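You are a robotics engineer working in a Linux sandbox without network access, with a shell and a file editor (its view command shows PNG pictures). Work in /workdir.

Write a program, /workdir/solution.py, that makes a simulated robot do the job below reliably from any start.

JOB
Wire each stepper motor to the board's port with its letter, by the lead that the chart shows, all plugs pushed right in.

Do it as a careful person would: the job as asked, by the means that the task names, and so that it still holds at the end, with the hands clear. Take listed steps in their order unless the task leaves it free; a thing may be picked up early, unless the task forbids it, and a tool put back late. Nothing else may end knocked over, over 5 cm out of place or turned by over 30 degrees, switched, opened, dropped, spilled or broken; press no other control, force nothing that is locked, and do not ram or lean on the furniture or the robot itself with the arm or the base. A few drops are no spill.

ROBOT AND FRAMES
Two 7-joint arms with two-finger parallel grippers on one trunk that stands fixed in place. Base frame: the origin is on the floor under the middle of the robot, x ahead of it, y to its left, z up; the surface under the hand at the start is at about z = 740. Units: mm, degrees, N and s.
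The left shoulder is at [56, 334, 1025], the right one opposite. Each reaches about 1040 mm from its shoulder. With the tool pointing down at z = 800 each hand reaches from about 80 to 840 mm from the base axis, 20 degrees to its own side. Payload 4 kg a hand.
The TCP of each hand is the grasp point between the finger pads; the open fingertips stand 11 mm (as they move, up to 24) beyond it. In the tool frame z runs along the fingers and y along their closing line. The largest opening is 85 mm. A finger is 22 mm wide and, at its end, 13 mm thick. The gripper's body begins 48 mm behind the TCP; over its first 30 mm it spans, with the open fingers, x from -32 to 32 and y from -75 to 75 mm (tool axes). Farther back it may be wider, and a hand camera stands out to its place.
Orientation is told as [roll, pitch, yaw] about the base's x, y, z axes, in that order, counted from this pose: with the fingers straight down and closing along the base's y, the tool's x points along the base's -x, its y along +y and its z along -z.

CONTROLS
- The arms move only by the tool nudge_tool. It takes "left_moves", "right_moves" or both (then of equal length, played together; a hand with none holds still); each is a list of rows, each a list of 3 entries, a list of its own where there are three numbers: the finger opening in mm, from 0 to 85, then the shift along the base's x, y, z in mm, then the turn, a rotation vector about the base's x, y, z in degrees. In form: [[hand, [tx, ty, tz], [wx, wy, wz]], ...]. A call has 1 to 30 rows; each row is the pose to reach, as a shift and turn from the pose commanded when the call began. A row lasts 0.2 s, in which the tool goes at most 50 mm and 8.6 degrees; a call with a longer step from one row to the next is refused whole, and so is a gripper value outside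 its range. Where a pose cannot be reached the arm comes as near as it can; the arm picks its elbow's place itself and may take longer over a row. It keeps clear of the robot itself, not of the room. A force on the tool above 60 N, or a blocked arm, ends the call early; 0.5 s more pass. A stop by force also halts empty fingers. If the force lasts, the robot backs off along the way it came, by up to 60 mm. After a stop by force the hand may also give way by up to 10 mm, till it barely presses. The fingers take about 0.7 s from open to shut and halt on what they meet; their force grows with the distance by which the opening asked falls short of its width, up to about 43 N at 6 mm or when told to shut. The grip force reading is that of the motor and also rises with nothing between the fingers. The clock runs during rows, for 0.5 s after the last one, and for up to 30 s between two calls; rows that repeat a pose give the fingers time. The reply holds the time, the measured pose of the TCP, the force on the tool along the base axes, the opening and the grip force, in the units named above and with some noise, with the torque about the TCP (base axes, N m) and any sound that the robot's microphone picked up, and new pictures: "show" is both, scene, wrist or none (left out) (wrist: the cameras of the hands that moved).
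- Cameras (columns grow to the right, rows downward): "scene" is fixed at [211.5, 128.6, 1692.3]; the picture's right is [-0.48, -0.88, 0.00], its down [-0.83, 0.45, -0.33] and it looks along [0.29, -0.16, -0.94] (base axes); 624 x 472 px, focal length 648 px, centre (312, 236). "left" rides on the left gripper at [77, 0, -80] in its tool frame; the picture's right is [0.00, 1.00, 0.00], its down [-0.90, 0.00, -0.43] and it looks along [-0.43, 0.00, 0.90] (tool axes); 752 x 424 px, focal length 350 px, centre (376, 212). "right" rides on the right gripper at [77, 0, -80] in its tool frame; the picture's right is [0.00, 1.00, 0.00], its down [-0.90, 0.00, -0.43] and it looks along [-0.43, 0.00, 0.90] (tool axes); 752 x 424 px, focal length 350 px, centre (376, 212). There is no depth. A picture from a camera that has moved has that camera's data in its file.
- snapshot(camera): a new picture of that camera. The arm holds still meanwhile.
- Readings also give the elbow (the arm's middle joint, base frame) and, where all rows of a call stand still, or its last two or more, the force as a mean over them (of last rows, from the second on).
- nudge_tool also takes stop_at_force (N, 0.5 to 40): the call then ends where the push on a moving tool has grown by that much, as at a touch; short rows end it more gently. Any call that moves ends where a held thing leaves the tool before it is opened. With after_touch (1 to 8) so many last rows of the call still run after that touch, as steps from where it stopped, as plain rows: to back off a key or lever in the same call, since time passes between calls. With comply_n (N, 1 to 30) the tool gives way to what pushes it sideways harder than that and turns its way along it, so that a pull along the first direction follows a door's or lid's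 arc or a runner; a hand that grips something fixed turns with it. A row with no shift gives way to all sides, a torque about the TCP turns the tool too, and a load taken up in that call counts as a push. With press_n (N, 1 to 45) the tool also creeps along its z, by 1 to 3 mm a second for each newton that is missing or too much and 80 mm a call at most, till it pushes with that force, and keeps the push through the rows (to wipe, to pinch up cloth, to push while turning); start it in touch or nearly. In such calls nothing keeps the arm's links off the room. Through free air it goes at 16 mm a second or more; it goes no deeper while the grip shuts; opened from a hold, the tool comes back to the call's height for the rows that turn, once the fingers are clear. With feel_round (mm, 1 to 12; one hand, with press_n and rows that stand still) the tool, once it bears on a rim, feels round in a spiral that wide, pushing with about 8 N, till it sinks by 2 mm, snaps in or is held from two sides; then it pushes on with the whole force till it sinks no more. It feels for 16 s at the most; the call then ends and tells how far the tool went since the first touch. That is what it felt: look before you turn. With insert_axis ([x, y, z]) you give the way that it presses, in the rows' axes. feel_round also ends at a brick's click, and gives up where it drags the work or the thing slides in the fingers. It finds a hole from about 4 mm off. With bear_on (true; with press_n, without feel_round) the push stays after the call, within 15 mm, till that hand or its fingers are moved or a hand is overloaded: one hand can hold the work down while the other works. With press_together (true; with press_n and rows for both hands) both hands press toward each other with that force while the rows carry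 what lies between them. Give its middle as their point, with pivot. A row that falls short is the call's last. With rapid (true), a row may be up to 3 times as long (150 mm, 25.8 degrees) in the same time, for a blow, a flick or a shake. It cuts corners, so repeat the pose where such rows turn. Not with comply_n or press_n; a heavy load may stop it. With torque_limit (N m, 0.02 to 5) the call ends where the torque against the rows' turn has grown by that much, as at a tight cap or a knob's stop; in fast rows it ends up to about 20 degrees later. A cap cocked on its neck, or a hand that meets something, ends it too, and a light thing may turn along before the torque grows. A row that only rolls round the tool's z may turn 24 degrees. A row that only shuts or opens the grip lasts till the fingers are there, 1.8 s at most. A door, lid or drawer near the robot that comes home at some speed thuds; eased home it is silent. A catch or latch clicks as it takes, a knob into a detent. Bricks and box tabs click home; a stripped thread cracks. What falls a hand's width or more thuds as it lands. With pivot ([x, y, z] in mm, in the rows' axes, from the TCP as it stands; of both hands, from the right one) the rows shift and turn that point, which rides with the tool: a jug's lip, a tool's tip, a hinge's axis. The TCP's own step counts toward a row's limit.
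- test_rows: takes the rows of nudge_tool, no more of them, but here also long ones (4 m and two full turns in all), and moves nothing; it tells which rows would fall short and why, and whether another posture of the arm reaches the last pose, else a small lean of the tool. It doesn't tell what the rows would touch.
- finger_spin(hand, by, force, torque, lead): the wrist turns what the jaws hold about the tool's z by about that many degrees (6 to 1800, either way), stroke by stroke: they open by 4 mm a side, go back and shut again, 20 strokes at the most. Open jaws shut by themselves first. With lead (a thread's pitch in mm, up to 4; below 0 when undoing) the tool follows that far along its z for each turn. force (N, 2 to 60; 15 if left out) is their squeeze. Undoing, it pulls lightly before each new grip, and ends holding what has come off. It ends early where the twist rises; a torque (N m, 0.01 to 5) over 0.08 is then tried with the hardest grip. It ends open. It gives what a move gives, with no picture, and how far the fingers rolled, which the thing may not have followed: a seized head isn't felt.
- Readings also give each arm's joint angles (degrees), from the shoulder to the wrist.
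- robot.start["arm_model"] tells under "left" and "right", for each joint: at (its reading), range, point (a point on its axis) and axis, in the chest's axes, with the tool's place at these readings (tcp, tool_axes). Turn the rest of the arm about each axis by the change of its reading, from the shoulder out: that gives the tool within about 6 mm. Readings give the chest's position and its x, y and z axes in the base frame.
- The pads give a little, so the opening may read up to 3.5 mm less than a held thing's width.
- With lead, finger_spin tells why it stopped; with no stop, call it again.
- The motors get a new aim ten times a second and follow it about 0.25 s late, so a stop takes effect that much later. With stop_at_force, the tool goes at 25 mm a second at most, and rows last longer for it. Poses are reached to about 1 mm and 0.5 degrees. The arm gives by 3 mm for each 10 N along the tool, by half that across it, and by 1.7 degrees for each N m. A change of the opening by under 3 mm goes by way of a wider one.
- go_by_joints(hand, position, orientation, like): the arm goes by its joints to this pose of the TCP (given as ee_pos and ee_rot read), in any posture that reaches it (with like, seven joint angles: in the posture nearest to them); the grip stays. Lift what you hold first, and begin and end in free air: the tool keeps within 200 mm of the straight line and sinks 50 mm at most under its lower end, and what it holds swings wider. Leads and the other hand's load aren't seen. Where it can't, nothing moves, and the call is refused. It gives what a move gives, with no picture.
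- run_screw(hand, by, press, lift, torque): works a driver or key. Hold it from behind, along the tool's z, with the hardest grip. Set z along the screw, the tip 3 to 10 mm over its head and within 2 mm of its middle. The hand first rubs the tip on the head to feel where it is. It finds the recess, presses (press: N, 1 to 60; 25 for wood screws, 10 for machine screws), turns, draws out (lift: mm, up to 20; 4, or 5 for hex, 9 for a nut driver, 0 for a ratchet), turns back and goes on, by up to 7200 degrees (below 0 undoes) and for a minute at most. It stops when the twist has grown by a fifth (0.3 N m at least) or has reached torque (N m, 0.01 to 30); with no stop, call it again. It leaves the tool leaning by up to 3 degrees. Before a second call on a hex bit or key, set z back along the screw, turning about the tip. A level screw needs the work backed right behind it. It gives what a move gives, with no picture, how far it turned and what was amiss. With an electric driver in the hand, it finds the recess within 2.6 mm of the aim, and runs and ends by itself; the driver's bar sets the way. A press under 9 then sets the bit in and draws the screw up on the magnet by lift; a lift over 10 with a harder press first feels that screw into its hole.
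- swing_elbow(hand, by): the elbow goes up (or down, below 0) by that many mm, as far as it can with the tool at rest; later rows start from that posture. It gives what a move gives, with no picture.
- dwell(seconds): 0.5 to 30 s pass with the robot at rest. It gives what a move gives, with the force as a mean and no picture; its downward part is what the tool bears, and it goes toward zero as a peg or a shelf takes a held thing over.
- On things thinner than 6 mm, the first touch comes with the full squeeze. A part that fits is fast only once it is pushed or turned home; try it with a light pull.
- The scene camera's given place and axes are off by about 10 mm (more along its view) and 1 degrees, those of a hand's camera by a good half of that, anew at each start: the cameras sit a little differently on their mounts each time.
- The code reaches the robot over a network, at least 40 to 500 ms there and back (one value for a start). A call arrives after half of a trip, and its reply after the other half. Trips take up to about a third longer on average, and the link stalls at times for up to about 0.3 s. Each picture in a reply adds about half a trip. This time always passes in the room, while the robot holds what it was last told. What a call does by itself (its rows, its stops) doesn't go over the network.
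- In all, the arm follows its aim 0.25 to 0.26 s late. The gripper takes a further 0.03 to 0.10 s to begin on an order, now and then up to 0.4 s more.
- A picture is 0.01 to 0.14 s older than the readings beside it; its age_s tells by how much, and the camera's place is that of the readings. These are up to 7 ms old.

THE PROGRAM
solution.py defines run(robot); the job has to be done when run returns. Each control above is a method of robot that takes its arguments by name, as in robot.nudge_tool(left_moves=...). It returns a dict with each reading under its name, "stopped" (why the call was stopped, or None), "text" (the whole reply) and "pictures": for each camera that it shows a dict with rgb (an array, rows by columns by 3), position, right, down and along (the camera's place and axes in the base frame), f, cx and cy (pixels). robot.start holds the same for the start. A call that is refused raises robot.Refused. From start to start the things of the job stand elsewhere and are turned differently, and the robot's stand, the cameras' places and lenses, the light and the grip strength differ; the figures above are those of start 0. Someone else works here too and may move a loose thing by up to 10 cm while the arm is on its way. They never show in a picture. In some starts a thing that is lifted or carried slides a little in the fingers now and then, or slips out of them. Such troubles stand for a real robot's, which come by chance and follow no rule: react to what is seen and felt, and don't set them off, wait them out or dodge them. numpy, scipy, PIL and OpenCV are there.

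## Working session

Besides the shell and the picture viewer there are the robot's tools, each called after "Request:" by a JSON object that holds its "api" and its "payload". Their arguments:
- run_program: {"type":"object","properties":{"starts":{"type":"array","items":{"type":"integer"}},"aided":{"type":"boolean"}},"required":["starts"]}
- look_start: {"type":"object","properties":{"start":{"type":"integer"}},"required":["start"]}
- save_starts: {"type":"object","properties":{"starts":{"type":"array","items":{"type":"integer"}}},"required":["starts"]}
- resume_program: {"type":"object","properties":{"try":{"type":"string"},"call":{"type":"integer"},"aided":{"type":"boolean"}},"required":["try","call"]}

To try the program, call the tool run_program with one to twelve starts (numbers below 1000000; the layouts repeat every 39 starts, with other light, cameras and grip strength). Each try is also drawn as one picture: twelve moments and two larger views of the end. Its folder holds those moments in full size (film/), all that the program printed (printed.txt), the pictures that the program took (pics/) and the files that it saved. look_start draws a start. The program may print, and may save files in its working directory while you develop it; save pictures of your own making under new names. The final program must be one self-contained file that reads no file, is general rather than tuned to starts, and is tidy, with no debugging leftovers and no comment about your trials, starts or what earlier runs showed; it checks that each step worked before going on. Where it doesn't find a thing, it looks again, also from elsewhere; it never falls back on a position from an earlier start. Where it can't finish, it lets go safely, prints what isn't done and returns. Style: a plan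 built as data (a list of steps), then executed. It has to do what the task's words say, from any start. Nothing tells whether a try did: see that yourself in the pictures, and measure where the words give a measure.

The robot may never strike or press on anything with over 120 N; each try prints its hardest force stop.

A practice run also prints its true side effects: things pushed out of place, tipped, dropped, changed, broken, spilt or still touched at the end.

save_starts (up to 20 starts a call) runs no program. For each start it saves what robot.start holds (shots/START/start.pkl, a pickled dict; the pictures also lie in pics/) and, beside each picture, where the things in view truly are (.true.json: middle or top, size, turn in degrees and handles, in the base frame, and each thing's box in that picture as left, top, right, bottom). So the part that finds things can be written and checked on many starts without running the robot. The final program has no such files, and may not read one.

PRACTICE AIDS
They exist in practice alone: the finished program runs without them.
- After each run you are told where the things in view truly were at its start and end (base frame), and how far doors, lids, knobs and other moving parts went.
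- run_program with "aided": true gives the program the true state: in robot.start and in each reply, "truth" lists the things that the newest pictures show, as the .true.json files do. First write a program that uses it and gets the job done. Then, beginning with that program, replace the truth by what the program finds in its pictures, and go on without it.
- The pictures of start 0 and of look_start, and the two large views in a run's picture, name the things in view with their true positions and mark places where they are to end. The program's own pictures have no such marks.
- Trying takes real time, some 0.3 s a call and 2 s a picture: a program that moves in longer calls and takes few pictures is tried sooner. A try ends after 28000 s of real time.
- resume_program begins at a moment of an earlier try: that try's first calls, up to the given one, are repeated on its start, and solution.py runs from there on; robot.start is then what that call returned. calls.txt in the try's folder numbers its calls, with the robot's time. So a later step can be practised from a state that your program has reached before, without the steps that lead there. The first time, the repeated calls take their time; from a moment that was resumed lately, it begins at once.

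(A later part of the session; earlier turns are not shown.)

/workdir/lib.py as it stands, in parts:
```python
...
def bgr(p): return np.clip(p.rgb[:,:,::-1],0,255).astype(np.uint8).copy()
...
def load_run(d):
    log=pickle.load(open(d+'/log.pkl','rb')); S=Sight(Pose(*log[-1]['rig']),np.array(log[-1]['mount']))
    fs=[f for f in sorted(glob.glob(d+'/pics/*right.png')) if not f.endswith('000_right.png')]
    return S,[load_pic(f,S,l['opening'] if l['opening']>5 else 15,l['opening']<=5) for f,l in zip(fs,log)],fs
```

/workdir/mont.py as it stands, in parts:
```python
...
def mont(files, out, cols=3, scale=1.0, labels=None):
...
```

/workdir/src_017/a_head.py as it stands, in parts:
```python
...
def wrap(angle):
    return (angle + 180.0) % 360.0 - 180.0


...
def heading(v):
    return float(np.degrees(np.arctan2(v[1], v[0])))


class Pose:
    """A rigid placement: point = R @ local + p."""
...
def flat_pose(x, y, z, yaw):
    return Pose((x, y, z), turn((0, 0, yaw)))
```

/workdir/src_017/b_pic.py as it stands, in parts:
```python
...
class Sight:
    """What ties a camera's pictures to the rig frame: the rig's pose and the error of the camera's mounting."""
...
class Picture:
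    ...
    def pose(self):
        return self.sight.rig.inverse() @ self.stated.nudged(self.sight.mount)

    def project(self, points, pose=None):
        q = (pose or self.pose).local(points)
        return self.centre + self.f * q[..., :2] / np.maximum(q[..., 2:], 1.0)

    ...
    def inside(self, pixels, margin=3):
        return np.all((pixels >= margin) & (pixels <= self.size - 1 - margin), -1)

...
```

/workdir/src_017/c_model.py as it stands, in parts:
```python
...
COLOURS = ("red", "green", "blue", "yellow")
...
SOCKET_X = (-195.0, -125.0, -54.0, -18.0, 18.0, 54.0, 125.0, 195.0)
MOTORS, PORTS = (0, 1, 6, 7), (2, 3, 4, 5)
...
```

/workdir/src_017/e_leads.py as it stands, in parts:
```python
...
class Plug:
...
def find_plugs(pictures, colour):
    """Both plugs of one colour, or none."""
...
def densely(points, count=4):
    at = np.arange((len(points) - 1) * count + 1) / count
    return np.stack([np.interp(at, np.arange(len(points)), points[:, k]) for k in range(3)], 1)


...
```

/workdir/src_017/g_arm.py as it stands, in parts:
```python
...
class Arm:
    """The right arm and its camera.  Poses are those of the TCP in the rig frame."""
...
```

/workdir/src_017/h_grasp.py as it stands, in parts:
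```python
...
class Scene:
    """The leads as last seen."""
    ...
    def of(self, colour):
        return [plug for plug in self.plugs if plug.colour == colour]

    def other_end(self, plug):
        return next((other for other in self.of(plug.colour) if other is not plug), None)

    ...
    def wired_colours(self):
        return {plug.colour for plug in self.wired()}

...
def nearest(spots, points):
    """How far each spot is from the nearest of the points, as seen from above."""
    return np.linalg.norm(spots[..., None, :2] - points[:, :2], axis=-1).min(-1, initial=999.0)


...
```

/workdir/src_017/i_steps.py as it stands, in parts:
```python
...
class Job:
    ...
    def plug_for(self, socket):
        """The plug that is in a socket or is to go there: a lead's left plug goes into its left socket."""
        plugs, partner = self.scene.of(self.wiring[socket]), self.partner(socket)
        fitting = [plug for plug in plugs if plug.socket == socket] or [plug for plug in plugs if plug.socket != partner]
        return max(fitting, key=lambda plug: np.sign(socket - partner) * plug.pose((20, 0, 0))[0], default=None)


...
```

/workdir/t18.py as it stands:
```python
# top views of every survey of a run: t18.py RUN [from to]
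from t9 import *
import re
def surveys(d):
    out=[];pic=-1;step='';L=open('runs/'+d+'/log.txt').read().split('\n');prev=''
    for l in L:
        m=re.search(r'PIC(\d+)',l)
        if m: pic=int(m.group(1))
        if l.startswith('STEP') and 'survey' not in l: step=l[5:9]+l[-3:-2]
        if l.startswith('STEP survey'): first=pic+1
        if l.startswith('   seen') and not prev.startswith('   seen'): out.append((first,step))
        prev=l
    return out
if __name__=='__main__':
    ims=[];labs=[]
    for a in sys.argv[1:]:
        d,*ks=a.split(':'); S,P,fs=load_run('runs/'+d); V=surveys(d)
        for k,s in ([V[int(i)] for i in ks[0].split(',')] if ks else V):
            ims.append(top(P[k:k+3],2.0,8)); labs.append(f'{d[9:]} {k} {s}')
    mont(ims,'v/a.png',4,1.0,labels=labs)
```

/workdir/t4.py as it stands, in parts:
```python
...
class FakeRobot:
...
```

View /workdir/v/a.png

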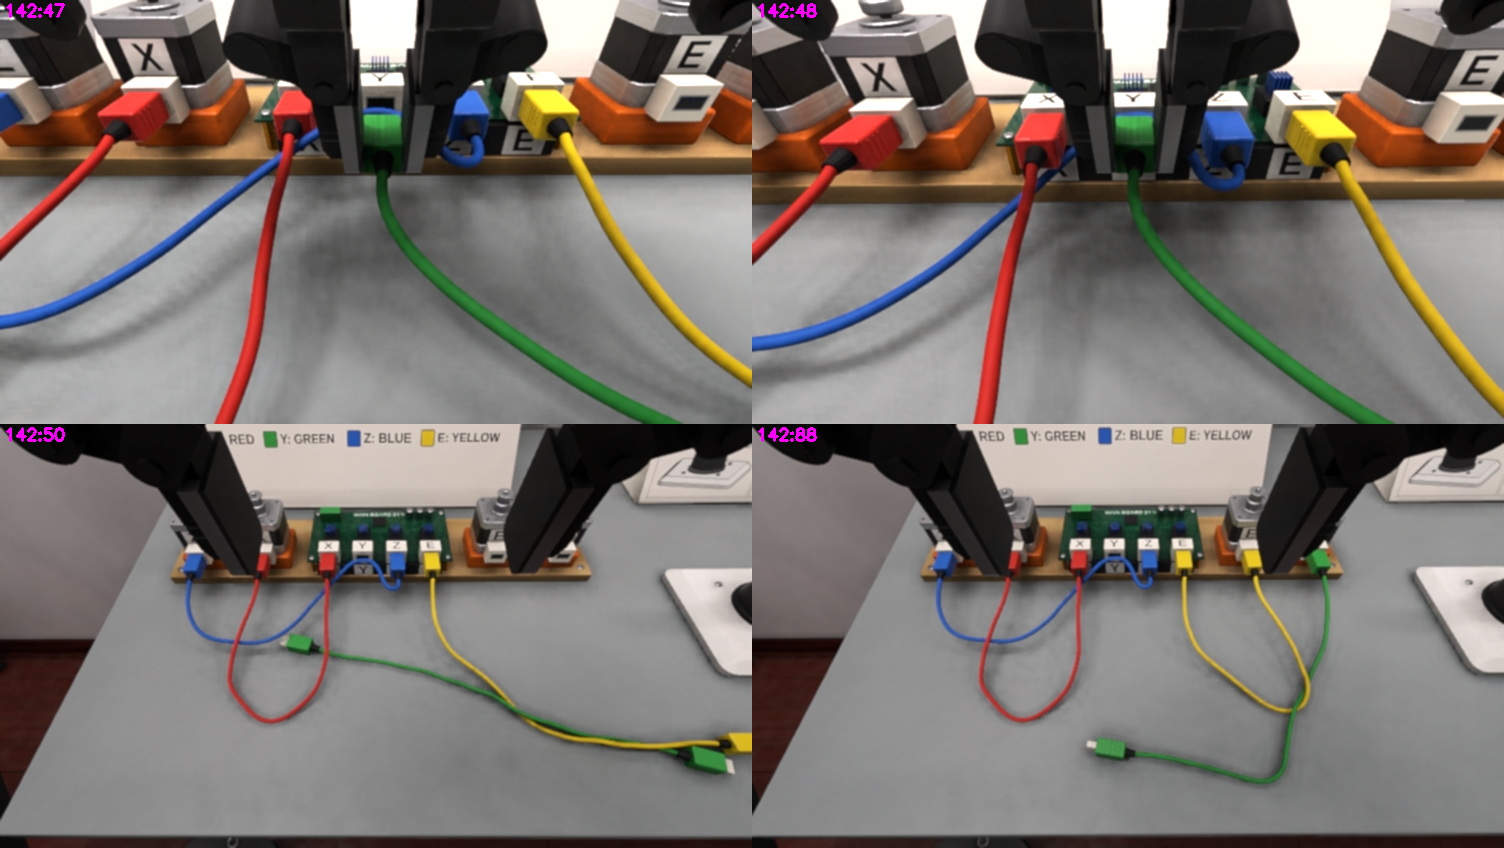

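```bash
cd /workdir && for r in 149 134 139 141; do echo == $r; grep "   seen" runs/017_start$r/log.txt | tail -8 | awk '{print}' | python3 -c "
import sys,re
for l in sys.stdin:
    n=[float(x) for x in re.findall(r'-?\d+\.\d+',l)]
    if abs(n[5]-90)>2 or n[1]<-11.9 or abs(n[4])>2.5: print(l.strip())
"; done; grep -A12 "NOTE slide" runs/017_*/log.txt | grep -E "NOTE slide|SETBACK|in hand" | cut -c10-120; ./sl.sh 017_start149 | cut -c1-200; ./sl.sh 017_start123 | cut -c1-220
```

```text
== 149
seen yellow ([125.8, -10.5, 40.0], [0.8, 0.1, 86.6]) 1.56 socket 6
== 134
seen blue ([-195.2, -11.0, 40.1], [1.3, -1.1, 92.3]) 1.62 socket 0
== 139
seen red ([-125.0, -12.0, 40.0], [0.7, -0.5, 90.3]) 1.67 socket 1
== 141
seen blue ([-195.4, -11.6, 40.1], [0.5, -0.4, 92.3]) 1.68 socket 0
start120/log.txt:NOTE slide [-25.   5.   0.]
start120/log.txt-in hand ([-0.8, 0.0, -0.3], [-0.2, -1.5, 0.0]) [0.88] [-2.1  0.  21. ]
start123/log.txt:NOTE slide [34. 12.  0.]
start123/log.txt-in hand ([1.4, -0.0, 0.6], [-0.1, -1.9, -0.0]) [0.79] [-5.2 -0.  22.9]
start137/log.txt:NOTE slide [16.  1.  0.]
start137/log.txt-in hand ([-1.0, -0.0, -0.5], [-0.0, -1.3, -0.0]) [0.91] [-1.4 -0.  20.8]
start142/log.txt:NOTE slide [ 34. -11.   0.]
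start142/log.txt-SETBACK the fingers shut to 7.2 mm
start142/log.txt:NOTE slide [ 34. -11.   0.]
start142/log.txt-in hand ([-0.7, -0.0, -0.5], [-0.1, -0.2, 0.0]) [0.95] [-4.5 -0.  26.1]
start149/log.txt:NOTE slide [-26.  -4.  -0.]
start149/log.txt-in hand ([0.1, -0.0, -0.0], [0.2, -1.5, -0.0]) [0.73] [-4.2 -0.  21. ]
lay_5 @8 < 18 12046573 > | move [-176,-181,33] y-174 l-0.0 r-9.0 ((10.82),True) | grasp yellow [-76,-41,32] y-174 l-0.0 r-9.0 24 0.0 7.62 | NOTE stage 1 2.9 2.5
lay_1 @12 < 17 04736512 > | move [-222,-140,30] y158 l-0.0 r0.0 ((4.34),True) | grasp red [-62,-120,29] y158 l-0.0 r0.0 24 0.0 1.08 | NOTE stage 2 8.7 2.7
lay_2 @16 < 15 04657312 > | move [147,-191,30] y0.3 l-0.0 r0.0 ((2.75),True) | grasp red [127,-111,29] y0.3 l-0.0 r0.0 24 0.0 1.08
conn0 @20 < 14 04651237 > | grasp blue [-254,-73,26] y-175 l8.0 r0.0 24 0.0 0.17
conn4 @25 < 9.3 4651237 > | grasp blue [77,-59,26] y32 l8.0 r-0.0 20 0.0 1.17
conn6 @30 < 14 651237 > | grasp yellow [148,-53,27] y23 l16 r0.0 24 0.0 0.65
conn1 @35 < 10 51237 > | grasp red [-203,-136,26] y169 l8.0 r0.0 24 0.0 0.17
lay_5 @40 < 9.3 5237 > | move [176,-74,33] y44 l-0.0 r0.0 ((12.93),False) | grasp yellow [96,-114,32] y44 l-0.0 r0.0 18 92 3.44
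conn2 @44 < 6.9 2375 > | grasp red [142,-182,26] y-11 l8.0 r-0.0 24 0.0 0.96 | NOTE stage 5 7.9 7.4 | NOTE stage 5 7.9 7.4
lay_5 @49 < 16 537 > | move [36,-125,25] y-12 l-0.0 r0.0 ((13.29),True) | grasp yellow [36,-85,24] y5.4 l-0.0 r0.0 18 116 2.17
conn5 @53 < 16 537 > | NOTE round [[-107,-200,62],[-128,-166,62]] | grasp yellow [-86,-141,32] y-156 l8.0 r0.0 24 0.0 0.17
conn3 @58 < 14 37 > | NOTE round [[41,-172,62]] | grasp green [-146,-139,26] y-170 l8.0 r0.0 24 0.0 4.33 | NOTE slide [-26.  -4.  -0.]
conn7 @63 < 5.9 7 > | grasp green [254,-149,26] y-16 l8.0 r0.0 24 0.0 0.17 | pushed ([195,-19,39],[0.4,0.6,90]) []
clea  @69 < 0.0  set>
lay_6 @8 < 19 04657312 > | move [237,-105,27] y19 l15 r-0.0 ((6.83),True) | grasp yellow [297,14,26] y19 l15 r-0.0 18 12 2.85 | NOTE stage 2 13 2.7
lay_2 @12 < 20 65731240 > | move [137,-176,31] y10 l10 r0.0 ((3.92),True) | grasp red [97,-36,30] y10 l10 r0.0 24 0.0 1.15 | closer red 1.75 [3.  5.1] [0.97 0.96 0.95 0.85] | SETBACK the lead slipped out of the fingers
rake5 @16 < 18 04657312 > | grasp yellow [98,-23,25] y90 l40 r-0.0 0 116 7.42 | NOTE stage 6 3.4 2.5
lay_6 @20 < 19 12564073 > | move [240,-196,25] y-15 l-0.0 r0.0 ((5.94),True) | grasp yellow [280,-116,24] y-15 l-0.0 r0.0 18 20 2.03
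conn1 @24 < 16 12564073 > | grasp red [-242,-83,27] y-172 l8.0 r0.0 24 0.0 0.17
conn2 @29 < 12 2564073 > | grasp red [115,-85,29] y19 l-0.0 r0.0 24 0.0 6.08 | NOTE slide [34. 12.  0.] | NOTE doubtful ['yellow'] | NOTE doubtful ['yellow'] | NOTE doubtful ['yellow']
lay_5 @37 < 19 407365 > | move [216,-201,25] y156 l-0.0 r0.0 ((8.85),False) | grasp yellow [76,-161,24] y156 l-0.0 r0.0 18 92 1.83 | NOTE stage 5 8.7 3.4
lay_5 @41 < 16 407365 > | move [252,-204,36] y-19 l-0.0 r60 ((0.55),False) | grasp yellow [297,-229,25] y-19 l-0.0 r0.0 24 0.0 0.83
conn6 @45 < 20 654073 > | grasp yellow [258,-182,26] y-3.7 l8.0 r0.0 24 0.0 0.17
lay_5 @50 < 20 54073 > | move [152,-204,25] y177 l-0.0 r0.0 ((11.81),True) | grasp yellow [12,-164,24] y177 l-0.0 r0.0 18 108 1.94
conn5 @54 < 12 54073 > | grasp yellow [15,-205,29] y159 l-0.0 r0.0 24 0.0 1.08
conn4 @59 < 15 4073 > | NOTE round [[109,-208,62]] | grasp blue [230,-47,27] y32 l16 r0.0 24 0.0 0.85
conn0 @64 < 7.8 073 > | grasp blue [-204,-155,26] y152 l8.0 r0.0 24 0.0 0.17
conn7 @69 < 11 73 > | grasp green [134,-238,26] y8.0 l8.0 r0.0 24 0.0 0.17
conn3 @74 < 5.0 3 > | grasp green [-56,-214,26] y-167 l8.0 r0.0 24 0.0 0.17
clea  @79 < 0.0  set>
```

```bash
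cd /workdir && python3 t18.py 017_start149 017_start134:0,2,3,4,5,6,7,8,10
```

```text
(no output)
```

View /workdir/v/a.png

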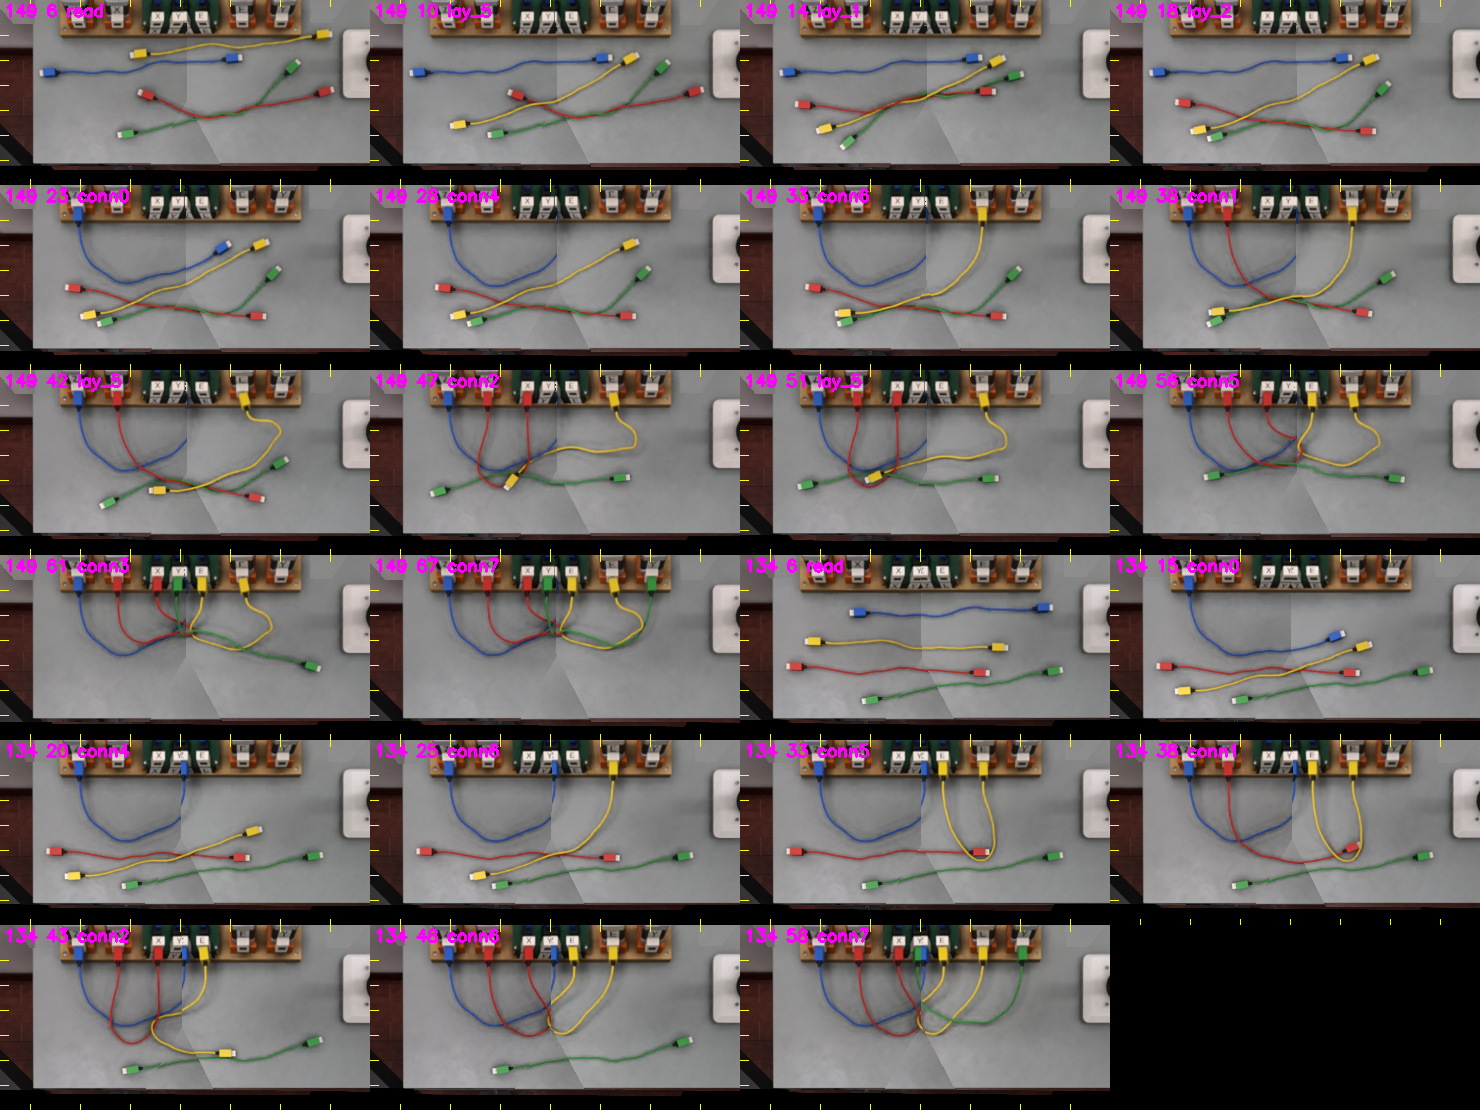

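```bash
cd /workdir && cat > t20.py <<'E'
# t20.py RUN:socket ... : crops of a socket in the last pictures, with the seated plug's outline
from lib import *
from mont import mont
import sys
ims=[];labs=[]
for a in sys.argv[1:]:
    r,s=a.split(':'); s=int(s); S,P,fs=load_run('runs/'+r)
    for k in range(len(P)-3,len(P)):
        p=P[k]; c=p.project(np.array([SOCKET_X[s],-14,40.]))
        if not p.inside(c,25): continue
        im=cv2.getRectSubPix(bgr(p),(70,70),tuple(map(float,c))); im=cv2.resize(im,None,fx=5,fy=5,interpolation=cv2.INTER_CUBIC)
        for q in p.project(flat_pose(SOCKET_X[s],-11.8,40,90)(np.array(list(itertools.product((-12,12),(-7.5,7.5),(6.5,)))))):
            cv2.circle(im,tuple(np.round((q-c+34.5+0.5)*5-0.5).astype(int)),2,(255,0,255),-1)
        ims.append(im[::-1,::-1].copy()); labs.append(f'{r[9:]} s{s} p{k}')
mont(ims,'v/a.png',4,1.0,labels=labs)
E
python3 t20.py 017_start149:6 017_start134:5 017_start139:5; ls runs/017_start149 runs/017_start149/film
```

```text
runs/017_start149:
calls.txt
film
film.png
log.pkl
log.txt
pics
printed.txt
solution.py

runs/017_start149/film:
00_0s.png
01_41s.png
02_65s.png
03_95s.png
04_119s.png
05_149s.png
06_178s.png
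07_221s.png
08_265s.png
09_330s.png
10_394s.png
11_462s.png
```

View /workdir/v/a.png

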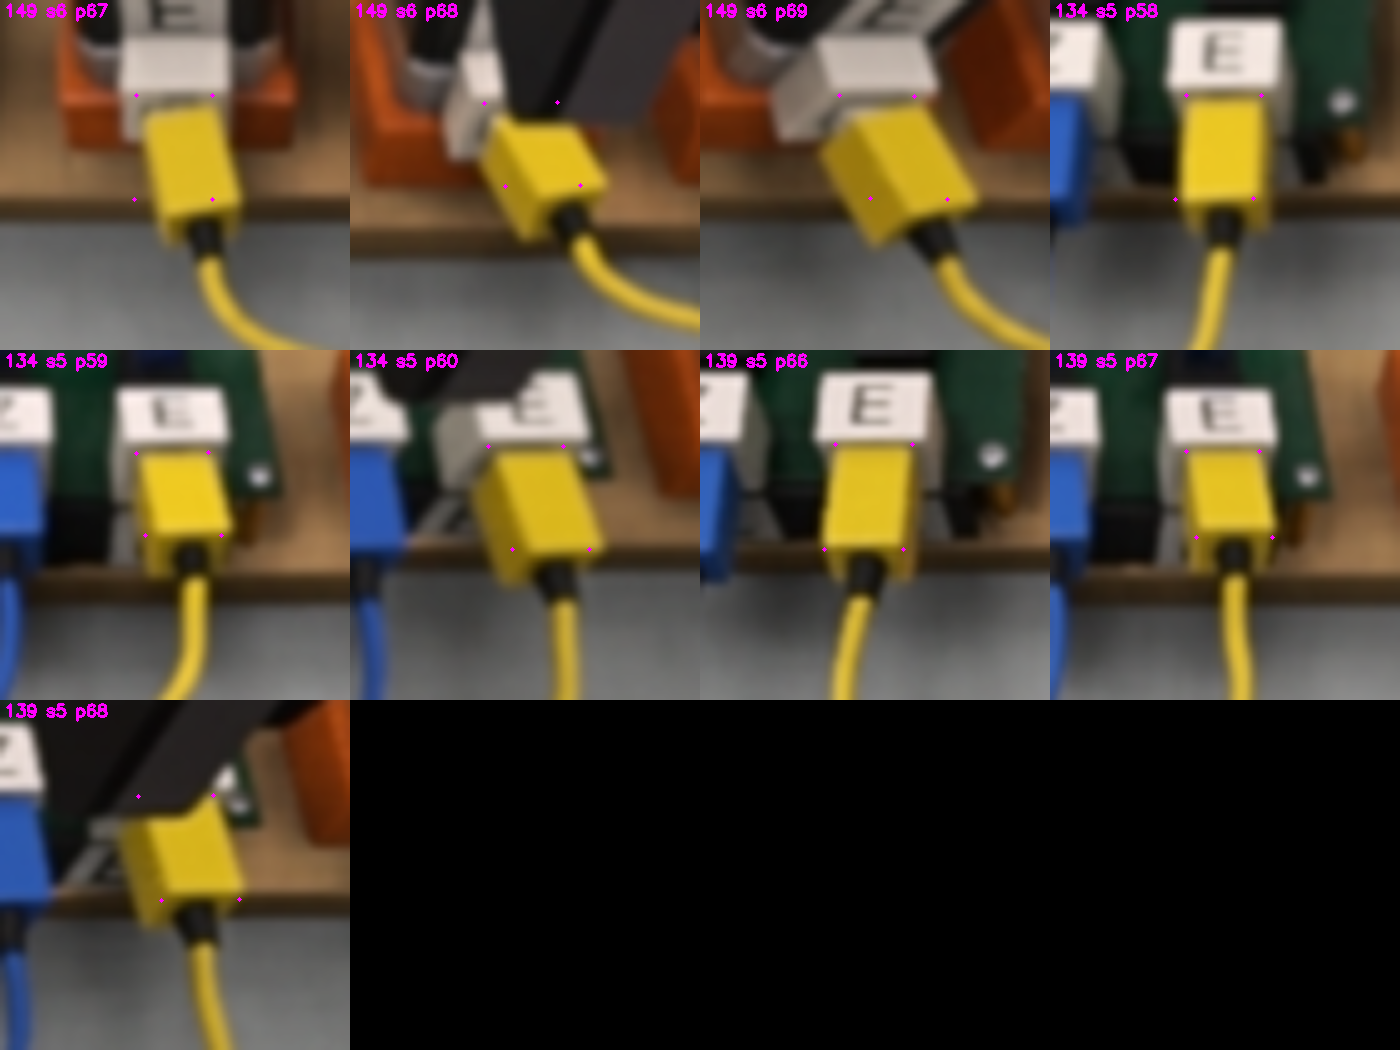

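```bash
cd /workdir && nproc && free -g | head -2 && cat lib.py t4.py t9.py t13.py
```

```text
2
               total        used        free      shared  buff/cache   available
Mem:               3           0           3           0           0           3
import glob,pickle,json,time
for f in sorted(glob.glob('/workdir/src/*.py')): exec(compile(open(f).read(),f,'exec'))
exec(open('/workdir/dev/debug.py').read()); trace=print
def start_data(i): return pickle.load(open(f'/workdir/shots/{i}/start.pkl','rb'))
def truth(i):
    T={}
    for c in ['scene','left','right']:
        for t in json.load(open(f'/workdir/shots/{i}/pics/000_{c}.true.json'))['things']:
            T[(t['name'],tuple(t.get('centre',t.get('top',()))))]=t
    return list(T.values())
def load_data(path):
    c=json.load(open(path.replace('.png','.json'))); c['rgb']=cv2.imread(path)[:,:,::-1].copy(); return c
def load_pic(path,sight,opening=None,holding=False): return Picture(load_data(path),sight,opening,holding)
def bgr(p): return np.clip(p.rgb[:,:,::-1],0,255).astype(np.uint8).copy()
def eul(P): return Rotation.from_matrix(P.R).as_euler('xyz',degrees=True).round(1)
def draw(p,plugs,s=2):
    im=cv2.resize(bgr(p),None,fx=s,fy=s); im=(im*(0.6+0.4*cv2.resize(p.open_view,None,fx=s,fy=s))[...,None]).astype(np.uint8)
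    I=lambda q:tuple(np.round((q+.5)*s-.5).astype(int).tolist())
    for pl in plugs:
        for q in expected_edges(p,PLUGS[pl.colour],pl.pose,1)[1]: cv2.circle(im,I(q),0,(255,0,255),-1)
        if pl.cable is not None:
            for q,w in zip(p.project(pl.cable),pl.cable): cv2.circle(im,I(q),1+int(w[2]/10),(255,255,255),1)
    return im

def load_run(d):
    log=pickle.load(open(d+'/log.pkl','rb')); S=Sight(Pose(*log[-1]['rig']),np.array(log[-1]['mount']))
    fs=[f for f in sorted(glob.glob(d+'/pics/*right.png')) if not f.endswith('000_right.png')]
    return S,[load_pic(f,S,l['opening'] if l['opening']>5 else 15,l['opening']<=5) for f,l in zip(fs,log)],fs
from lib import *
import sys
class FakeRobot:
    def __init__(s): s.start=start_data(0)
W={0:'blue',1:'red',2:'red',3:'green',4:'blue',5:'yellow',6:'yellow',7:'green'}
def job_at(d,k):
  S,P,fs=load_run(d)
  arm=Arm(FakeRobot()); arm.sight=S; job=Job(arm)
  V=P[k:k+3]
  job.scene=Scene(V,[p for c in COLOURS for p in find_plugs(V,c)]); job.wiring=W
  return job
if __name__=='__main__':
  job=job_at(sys.argv[1],int(sys.argv[2])); arm=job.arm; t=time.time()
  print([(s.action.__name__,s.arguments) for s in wiring_plan(job) if s.arguments],round(time.time()-t,1))
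  for s in open_sockets(job):
      p=job.plug_for(s); g=next(grasps_for_socket(arm,job.scene,p,s),None); t=time.time()
      print(s,p.colour,debug_pose(p.pose),g and (debug_tool(g[0].pose),g[0].opening,round(float(g[0].cost),2)))
      if not g: list(itertools.islice(moves_to_free(arm,job.scene,p),2))
  from mont import mont
  mont([draw(p,job.scene.plugs) for p in job.scene.pictures[1:2]],'v/a.png',1,0.75)
from lib import *
from mont import mont
import sys
ims=[]
def top(pics,cell=1.5,z=0):
    X,Y=np.meshgrid(np.arange(-360,380,cell),np.arange(70,-300,-cell)); Q=np.dstack([X,Y,0*X+z])
    im=np.zeros(X.shape+(3,),np.float32); best=np.full(X.shape,1e9)
    for p in pics:
        px=p.project(Q); ok=sample(p.open_view,px)>0.5; d=np.linalg.norm(Q[...,:2]-p.pose.p[:2],axis=-1)
        u=ok&(d<best); im[u]=sample(p.rgb,px)[u]; best[u]=d[u]
    im=np.clip(im[:,:,::-1],0,255).astype(np.uint8).copy()
    for x in range(-300,400,100): cv2.line(im,(int((x+360)/cell),0),(int((x+360)/cell),6),(0,255,255),1); cv2.line(im,(int((x+360)/cell),im.shape[0]-6),(int((x+360)/cell),im.shape[0]),(0,255,255),1)
    for y in range(-250,50,50): cv2.line(im,(0,int((70-y)/cell)),(8,int((70-y)/cell)),(0,255,255),1)
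    return im
if __name__=='__main__':
  for n in (6,16,17,18,20,21,24,32,35,36):
    S,P,fs=load_run(f'runs/012_start{n}')
    im=top(P[6:9],1.0).astype(int); g=(im.min(2)>75)&(im.max(2)-im.min(2)<40)
    f=[70-np.nonzero(cv2.blur(g[:,x+360-20:x+360+20].astype(np.float32),(1,1)).mean(1)[280:]<0.3)[0][0]-280 for x in (-200,0,200)]
    l=[np.nonzero(g[70-y-15:70-y+15,:150].mean(0)<0.3)[0].max(initial=0)-360 for y in (-60,-200)]
    print(n,[int(a) for a in f],[int(a) for a in l])
from t4 import *
rigs=pickle.load(open('rigs.pkl','rb'))
for i in [int(a) for a in sys.argv[1:]] or range(39):
    r=rigs[i]; R=flat_pose(r[0],r[1],740,r[2]); plugs=[]
    for c in COLOURS:
        q=[R.local(t['centre']) for t in truth(i) if t['name']==c+' plug']
        if len(q)<2: q.append(q[0]-(360,0,0))
        for a,b in (q,q[::-1]):
            P=flat_pose(*a[:2],6.5,heading(a-b)); s=P((-21,0,0)); m=(a+b)/2; line=np.linspace(s,m,21); line[2:,2]=2
            plugs.append(Plug(c,P,1.7,line))
    arm=Arm(FakeRobot()); arm.sight=Sight(R); job=Job(arm); job.wiring=W; job.scene=Scene([],plugs); Scene.crossings=set()
    import builtins; out=[]
    import lib; lib.trace=lambda *a: out.append(a)
    t=time.time(); plan=wiring_plan(job)
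    o=[a for a in out if a[0]=='order'][0]
    print(i,round(o[1]-10,1),''.join(str(s) for s in o[2]),'nr',''.join(str(s) for s in range(8) if s not in o[3]),plan[0].action.__name__[:4],plan[0].arguments[0],end=' | ')
    if len(sys.argv)>1:
        print()
        for seq in ((0,4),(6,5),(1,2),(7,3)),:
            later=frozenset(COLOURS)
            for o in seq:
                later=later-{W[o[0]]}; print(o,round(trouble(job,o,later),1),job.plug_for(o[0]).pose.p[:2].round(),far_end_after(job,o[0]).round(),round(trouble(job,o[::-1],later),1),far_end_after(job,o[1]).round())
```

```bash
cd /workdir && mkdir -p cache && cat > cachescenes.py <<'E'
# cachescenes.py RUN... : scenes of all surveys -> cache/RUN.pkl
from t4 import *
from t18 import surveys
import os
for d in sys.argv[1:]:
    d=os.path.basename(d)
    if os.path.exists(f'cache/{d}.pkl'): continue
    S,P,fs=load_run('runs/'+d); out=[]
    L=open(f'runs/{d}/log.txt').read().split('\n')
    starts=[i for i,l in enumerate(L) if l.startswith('   seen') and not L[i-1].startswith('   seen')]
    for (k,step),i,j in zip(surveys(d),starts,starts[1:]+[len(L)]):
        V=P[k:k+3]; sc=Scene(V,[p for c in COLOURS for p in find_plugs(V,c)])
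        out.append(dict(k=k,plugs=[(p.colour,p.pose.p,p.pose.R,p.score,p.cable) for p in sc.plugs],crossings=sc.crossings,log=L[i:j],rig=(S.rig.p,S.rig.R)))
        for p in V: p.__dict__.pop('masks',None)
    pickle.dump(out,open(f'cache/{d}.pkl','wb'))
E
export OMP_NUM_THREADS=1 OPENBLAS_NUM_THREADS=1
(nohup python3 cachescenes.py runs/017_* runs/014_start4* > cache/a.log 2>&1 &) ; (nohup python3 cachescenes.py runs/016_* runs/014_start[3567]* > cache/b.log 2>&1 &); sleep 240; ls cache; cat cache/*.log
```

```text
016_start100.pkl
016_start103.pkl
016_start104.pkl
016_start110.pkl
017_start120.pkl
017_start123.pkl
017_start124.pkl
017_start129.pkl
017_start133.pkl
017_start134.pkl
a.log
b.log
```

```bash
cd /workdir && awk '/^STEP lay_free \(2/{n++} n==1' runs/017_start123/log.txt | head -16 | cut -c1-260; echo; awk '/^STEP lay_free \(0/{n++} n==1' runs/017_start124/log.txt | head -14 | cut -c1-220; ./sl.sh 017_start141 | cut -c1-200; sleep 400; ls cache | wc -l
```

```text
STEP lay_free (2,)
move [137.8, -176.3, 31.6] y10.6 l10.0 r0.0 (np.float64(3.92), True)
grasp red [97.8, -36.3, 30.6] y10.6 l10.0 r0.0 24 0.0 1.15
      t89.5 [88.6, -34.7, 69.8] y10.5 l9.6 r-0.2 F [0.4, 0.4, -0.7] o 24.4 q [22, 55, -22, 68, -149, -60, -85] PIC13  
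closer red 1.75 [3.  5.1] [0.97 0.96 0.95 0.85] ([105.1, -35.1, 7.4], [3.0, -1.2, 9.6])
      t91.6 [93.4, -37.0, 53.8] y10.5 l10.0 r0.3 F [-0.1, -0.1, 0.3] o 24.4 q [22, 56, -21, 70, -148, -56, -86]   
      t93.5 [99.4, -37.6, 31.4] y10.5 l10.1 r-0.2 F [-0.1, 0.1, -1.7] o 24.4 q [22, 58, -20, 69, -147, -55, -86]   
      t94.8 [96.9, -38.1, 31.5] y11.1 l10.1 r-0.2 F [-1.3, 0.1, -0.4] o 24.4 q [22, 58, -20, 70, -147, -55, -86]   
down [-0.7 -1.6  0.9]
      t96.5 [96.8, -38.1, 31.6] y11.1 l10.1 r-0.1 F [-0.1, 0.5, 0.2] o 15.4 q [22, 58, -20, 70, -147, -55, -86]   
      t99.0 [119.8, -118.0, 81.0] y10.4 l10.1 r0.2 F [0.6, -0.4, -0.9] o 0.0 q [14, 46, -22, 86, -147, -50, -86]  stopped in row 9 (right hand): the held thing left the tool; the commanded pose is now the measured  
SETBACK the lead slipped out of the fingers
      t100.5 [119.2, -116.5, 81.2] y10.6 l10.0 r0.2 F [0.1, -0.1, 0.1] o 24.0 q [14, 46, -22, 86, -147, -50, -86]   
      t101.9 [110.1, -119.4, 131.3] y10.5 l10.0 r0.3 F [-0.1, 0.4, -0.4] o 24.0 q [14, 42, -25, 84, -149, -56, -84]   
STEP survey ()
      t106.0 [129.1, -132.2, 255.4] y90.1 l-2.8 r-0.1 F [-0.2, -0.2, 0.4] o 85.2 q [0, 45, -50, 62, -147, -89, 2] PIC14  

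STEP lay_free (0,)
move [-141.2, -136.8, 27.3] y167.7 l15.0 r0.0 (np.float64(5.56), True)
grasp blue [-101.2, -56.8, 26.3] y167.7 l15.0 r0.0 18 44.0 2.89
      t51.7 [-90.4, -58.9, 69.5] y167.8 l15.0 r-0.1 F [-0.1, 0.5, -0.6] o 18.7 q [8, 66, -63, 78, -133, -62, 52] PIC9  
closer cable blue [0.  0.  0.2 0.8 1.  1.  1.  1.  1.  1.  0.7 0.1 0.  0.  0.  0.  0. ]
      t52.9 [-96.2, -58.4, 48.4] y167.8 l15.0 r-0.1 F [0.1, 0.6, 0.2] o 18.8 q [9, 67, -62, 79, -132, -60, 51]   
      t54.8 [-100.2, -56.1, 29.2] y167.8 l15.0 r-0.2 F [-0.1, 0.4, 1.6] o 18.8 q [10, 69, -61, 79, -130, -58, 51]  stopped in row 5 (right hand): the force on the tool changed by as much as was asked; the commanded  
down [1.1 1.5 2.9]
      t56.5 [-100.6, -56.5, 29.2] y167.8 l15.0 r-0.3 F [0.4, 0.9, 2.6] o 0.0 q [10, 69, -61, 79, -130, -58, 51]   
SETBACK the fingers shut to 0.0 mm
      t57.8 [-101.2, -57.4, 29.1] y167.8 l14.5 r0.0 F [-0.2, -0.9, 2.8] o 24.0 q [10, 69, -61, 79, -130, -58, 50]   
      t59.0 [-88.5, -61.0, 77.9] y167.8 l14.6 r-0.1 F [0.4, -0.0, 0.3] o 24.0 q [8, 65, -64, 78, -133, -63, 52]   
STEP survey ()
      t62.5 [-121.3, -130.2, 253.5] y89.9 l-2.6 r0.3 F [-0.1, -0.2, 0.6] o 85.2 q [22, 39, -48, 74, -153, -82, -24] PIC10  
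rake4 @8 < 14 04657312 > | grasp blue [98,-28,26] y90 l20 r0.0 0 28 1.0 | NOTE stage 5 4.8 2.6
lay_5 @12 < 14 04657312 > | move [-242,-191,30] y-176 l-0.0 r0.0 ((6.71),True) | grasp yellow [-82,-31,29] y-176 l-0.0 r0.0 24 0.0 2.67
conn6 @16 < 14 65407312 > | grasp yellow [85,-53,29] y32 l8.0 r-9.0 24 0.0 4.27
lay_5 @21 < 11 5407312 > | move [-76,-122,25] y6.5 l-0.0 r0.0 ((6.44),True) | grasp yellow [-96,-142,24] y6.5 l-0.0 r0.0 18 44 1.92
conn5 @25 < 9.7 5407312 > | grasp yellow [-139,-124,26] y168 l8.0 r0.0 24 0.0 0.17
conn7 @30 < 14 734012 > | grasp green [278,-115,26] y15 l8.0 r0.0 24 0.0 0.17
conn3 @35 < 8.4 34012 > | grasp green [-64,-210,29] y-170 l-0.0 r0.0 24 0.0 1.08
conn4 @40 < 13 4012 > | NOTE round [[116,-212,62]] | grasp blue [145,-69,28] y3.5 l-0.0 r9.0 20 0.0 6.14 | !heard: pop
conn7 @45 < 7.0 7012 > | grasp green [175,-226,30] y0.8 l8.0 r0.0 24 0.0 1.63
conn0 @50 < 6.5 012 > | grasp blue [-230,-84,26] y140 l8.0 r0.0 24 0.0 0.17
conn1 @55 < 10 12 > | grasp red [-140,-172,26] y167 l8.0 r0.0 24 0.0 0.17
conn2 @60 < 5.0 2 > | grasp red [119,-229,26] y-18 l8.0 r0.0 24 0.0 0.17
clea  @65 < 0.0  set>
36
```

```bash
cd /workdir && cat > cs.py <<'E'
from t4 import *
import re,os
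def scenes(d):
    out=pickle.load(open(f'cache/{d}.pkl','rb'))
    for s in out:
        sc=Scene([],[Plug(c,Pose(p,R),score,cable) for c,p,R,score,cable in s['plugs']]); sc.__dict__['crossings']=s['crossings']
        s['scene']=sc
        st=[l for l in s['log'] if l.startswith('STEP') and not l.startswith(('STEP review','STEP survey'))]
        s['step']=(st[0].split()[1],int(st[0][-3])) if st and st[0][-3].isdigit() else (None,None)
    return out
def job_of(s):
    arm=Arm(FakeRobot()); arm.sight=Sight(Pose(*s['rig'])); job=Job(arm); job.wiring=W; job.scene=s['scene']; return job
ALL=sorted(os.path.basename(f)[:-4] for f in glob.glob('cache/*.pkl'))
def loop_line(sc,c):
    a,b=sc.of(c); return np.r_[[a.pose.p],a.cable,b.cable[::-1],[b.pose.p]]
E
cat > t21.py <<'E'
from cs import *
rows=[]
for d in ALL:
    V=scenes(d)
    for i,s in enumerate(V[:-1]):
        if s['step'][0]!='connect': continue
        job=job_of(s); k=s['step'][1]; p=job.plug_for(k); sc=s['scene']
        if p is None or p.socket is not None: continue
        txt='\n'.join(s['log']); feats=[]
        for c in sc.wired_colours():
            L=loop_line(sc,c); dist=cv2.pointPolygonTest(L[:,:2].astype(np.float32),tuple(map(float,p.pose.p[:2])),True)
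            mine=densely(np.r_[p.cable,sc.other_end(p).cable[::-1]]); ins=np.array([cv2.pointPolygonTest(L[:,:2].astype(np.float32),tuple(map(float,q[:2])),False)>0 for q in mine])
            n=np.sum(ins[1:]!=ins[:-1])
            if dist>-25 or n: feats.append('%s%+d/%d'%(c[0],dist,n))
        F=[np.linalg.norm(eval(m)) for m in re.findall(r'F (\[.*?\]) o 1[456]\.\d q [^\n]*PIC',txt)]
        after=V[i+1]['scene']; moved=0
        for c in sc.wired_colours()&after.wired_colours():
            moved=max(moved,nearest(loop_line(after,c),densely(loop_line(sc,c))).max())
        ev=('POP ' if 'pop' in txt else '')+('SET ' if 'SETBACK' in txt else '')+('round ' if 'NOTE round' in txt else '')+('slide' if 'NOTE slide' in txt else '')
        if moved>35 or 'POP' in ev or 'SET' in ev or (F and F[0]>2.5) or 'round' in ev:
            print(d[1:3]+':'+d[9:],i,'s%d'%k,'2nd' if sc.other_end(p).socket is not None else '1st',p.pose.p[:2].round().astype(int),' '.join(feats),'F%.1f'%(F[0] if F else 0),'mv%d'%moved,ev)
        rows.append(1)
print(len(rows))
E
sleep 120; ls cache/*.pkl | wc -l; python3 t21.py
```

```text
36
14:41 9 s2 2nd [-128 -377] b-248/1 F0.0 mv1 SET 
14:42 6 s5 1st [ -94 -111] r+40/1 F0.7 mv78 
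14:42 7 s6 2nd [ 307 -187] g-158/1 F0.7 mv66 
14:42 8 s0 2nd [-275  -62] g-257/1 r-152/2 F0.7 mv125 
14:44 3 s5 2nd [-139  -88] b+28/1 F0.5 mv38 
14:44 4 s7 1st [ 305 -186]  F0.7 mv82 
14:46 2 s5 2nd [-167  -65]  F0.0 mv0 SET 
14:46 5 s5 2nd [-169  -72] g-153/1 F0.0 mv1 SET 
14:55 5 s4 2nd [  91 -117] y+35/1 F0.5 mv55 
14:74 4 s2 2nd [ 179 -119] y-51/2 F0.3 mv118 
14:74 6 s4 2nd [129 -87] y-35/2 r-146/2 F0.5 mv47 
16:100 1 s2 2nd [179 -65]  F0.0 mv0 SET 
16:100 6 s0 1st [-234  -48] r-109/2 F0.7 mv40 
16:100 8 s6 1st [ 330 -194]  F0.5 mv35 
16:103 5 s5 2nd [-163 -117] r-21/2 F0.3 mv2 round 
16:103 6 s4 1st [ 226 -118] y-90/2 r-276/1 F0.4 mv46 round 
16:103 13 s3 1st [  -3 -115] y-17/2 F0.4 mv49 
16:104 11 s2 2nd [ 143 -185] b-175/1 F0.5 mv2 round 
16:110 10 s5 2nd [-129  -96] b+26/1 r+0/1 F0.5 mv4 POP SET round 
16:110 11 s1 2nd [-47 -88] b+22/2 F0.0 mv0 SET 
16:110 12 s1 2nd [-47 -88] b+22/2 F0.0 mv1 SET 
16:110 13 s1 2nd [-47 -88] b+23/2 F0.0 mv1 SET 
16:110 17 s1 2nd [-46 -98] b+12/2 g-32/4 y-66/2 F0.0 mv64 SET 
16:110 19 s1 2nd [-100  -71] b+56/2 g-78/4 F0.0 mv1 SET 
16:110 20 s1 2nd [-100  -72] b+56/2 g-78/4 F0.0 mv76 SET 
16:110 21 s1 2nd [-99 -71] b+56/2 g-78/4 F0.0 mv6 SET 
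16:110 22 s1 2nd [-99 -72] b+56/2 g-78/4 F0.0 mv1 SET 
16:113 8 s5 2nd [-148 -186]  F0.7 mv1 round 
16:84 14 s5 2nd [-138  -70] b+42/1 g-121/1 r-8/1 F0.0 mv4 SET round 
16:84 16 s5 2nd [-138  -67] b+44/1 g-120/1 r-11/1 F0.0 mv4 SET round 
16:84 18 s5 2nd [-139  -67] b+44/1 g-122/1 r-9/1 F0.0 mv2 SET round 
16:84 19 s5 2nd [-140  -67] b+43/1 g-122/1 r-9/1 F0.0 mv2 SET round 
16:84 20 s5 2nd [-140  -65] b+45/1 g-122/1 r-10/1 F0.0 mv2 POP SET round 
16:84 22 s5 2nd [-139  -64] b+45/1 g-121/1 r-8/1 F0.3 mv7 POP round 
16:85 12 s2 2nd [ 145 -188] b-179/1 F0.9 mv2 round 
16:87 4 s2 2nd [ 123 -136] g-13/2 F0.6 mv18 round 
16:94 4 s4 1st [261 -49] y-133/2 F1.1 mv2 round 
16:94 9 s2 2nd [ 156 -166] b-175/1 y-32/2 F0.6 mv3 round 
16:99 4 s5 2nd [-138  -55] b+44/1 F0.4 mv4 round 
17:120 9 s5 2nd [-149 -151] g-160/1 r-13/1 F0.4 mv3 round slide
17:123 11 s4 1st [239 -42] y-113/2 r-289/1 F0.9 mv1 round 
17:124 8 s2 2nd [ 142 -192]  F0.4 mv2 round 
17:124 9 s4 1st [ 184 -167]  F0.7 mv1 round 
17:129 7 s2 2nd [ 158 -154] b-169/1 y-29/2 F0.5 mv3 round 
17:133 5 s4 1st [261 -50] y-132/2 F0.6 mv2 round 
17:133 8 s2 2nd [ 157 -167] b-175/1 y-32/2 F0.5 mv3 round 
17:134 6 s2 2nd [ 123 -145] b-135/1 y+16/1 F0.4 mv3 POP round 
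17:134 7 s6 2nd [  90 -186] b-134/2 r-151/2 F0.1 mv45 
17:137 8 s2 2nd [ 155 -161] b-170/1 y-20/2 F0.8 mv3 round slide
17:138 4 s5 2nd [-139  -57] b+45/1 F0.4 mv4 round 
17:139 9 s5 2nd [-159 -149] r-38/2 F0.1 mv34 round 
17:141 7 s4 1st [149 -66] g+39/1 y-21/2 F0.4 mv3 POP round 
17:142 6 s5 1st [-214 -136] r-68/2 F0.4 mv33 round 
17:142 7 s3 1st [ -39 -124] b-14/0 r+12/0 F0.0 mv26 SET slide
17:142 8 s3 1st [ -61 -118] b-1/0 r+9/0 F0.7 mv69 SET slide
17:149 10 s5 2nd [ -92 -144] b-17/0 r+14/1 F0.6 mv104 round 
17:149 11 s3 1st [-153 -141] b-23/0 y-102/2 r-72/2 F0.4 mv61 round slide
17:149 12 s7 2nd [ 261 -151] b-263/1 y-104/4 r-192/2 F0.4 mv54 
319
```

```bash
cd /workdir && cat > t22.py <<'E'
from cs import *
im=np.full((2*330+20,1500,3),255,np.uint8); I=lambda p,o=0:(int((p[0]+375)*2),int(-p[1]*1.15)+20+o)
rows=[]; loops={c:[] for c in COLOURS}
for d in ALL:
    V=scenes(d)
    for i,s in enumerate(V[:-1]):
        if s['step'][0]!='connect': continue
        job=job_of(s); k=s['step'][1]; p=job.plug_for(k); sc=s['scene']; af=V[i+1]['scene']
        if p is None or p.socket is not None or 'SETBACK' in '\n'.join(s['log']): continue
        e=sc.other_end(p)
        if e.socket is None:
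            q=[x for x in af.of(p.colour) if x.socket is None]
            if len(q)!=1: continue
            c=np.array([SOCKET_X[k],-150]); a,b=e.pose.p[:2]-c,q[0].pose.p[:2]-c
            rows.append((np.linalg.norm(a),np.linalg.norm(b),wrap(heading(b)-heading(a))*np.sign(a[0]),abs(b[0]),b[1]-150,a[1]-150,p.pose.p[1]))
        elif p.colour in af.wired_colours(): loops[p.colour].append((k,loop_line(af,p.colour)))
R=np.array(rows)
for lo,hi in ((0,150),(150,200),(200,230),(230,250),(250,270),(270,290),(290,320),(320,370),(370,600)):
    m=R[(R[:,0]>=lo)&(R[:,0]<hi)]
    if len(m): print(lo,hi,len(m),'r',np.percentile(m[:,1],(5,25,50,75,95)).round(),'dang',np.percentile(m[:,2],(5,50,95)).round(),'dy',np.percentile(m[:,4]-m[:,5],(5,50,95)).round())
for c,o,col in (('red',0,(0,0,255)),('yellow',0,(0,170,200)),('blue',330,(255,0,0)),('green',330,(0,160,0))):
    for k,L in loops[c]: cv2.polylines(im,[np.array([I(p,o) for p in L])],False,col if k in PORTS else (120,120,120),1,cv2.LINE_AA)
for o in (0,330):
    for x in range(-300,301,50): cv2.putText(im,str(x),I((x-10,5),o),0,0.4,(0,0,0)); cv2.line(im,I((x,0),o),I((x,-257),o),(225,225,225))
    for y in range(-250,1,50): cv2.putText(im,str(y),I((-370,y),o),0,0.4,(0,0,0)); cv2.line(im,I((-340,y),o),I((340,y),o),(225,225,225))
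cv2.imwrite('v/a.png',im)
E
python3 t22.py
```

```text
0 150 9 r [155. 228. 233. 252. 283.] dang [-5.  1. 17.] dy [-34.  -5.  51.]
150 200 7 r [206. 249. 259. 291. 302.] dang [-4. -1.  2.] dy [-2. 32. 51.]
200 230 12 r [228. 237. 252. 260. 269.] dang [-30.   0.   1.] dy [-62.  -4.   6.]
230 250 13 r [250. 261. 266. 271. 283.] dang [-1.  0.  2.] dy [-5.  5. 18.]
250 270 17 r [259. 264. 270. 276. 282.] dang [-1. -0.  1.] dy [-4.  0.  9.]
270 290 16 r [270. 271. 279. 284. 306.] dang [-2. -1.  1.] dy [-6. -0.  7.]
290 320 14 r [273. 279. 286. 292. 296.] dang [-2. -0.  0.] dy [-11.  -4.   3.]
320 370 16 r [262. 276. 288. 292. 298.] dang [-3. -1.  3.] dy [-19.  -8.  25.]
370 600 36 r [266. 280. 291. 303. 316.] dang [-8. -1.  4.] dy [-59. -18.  16.]
```

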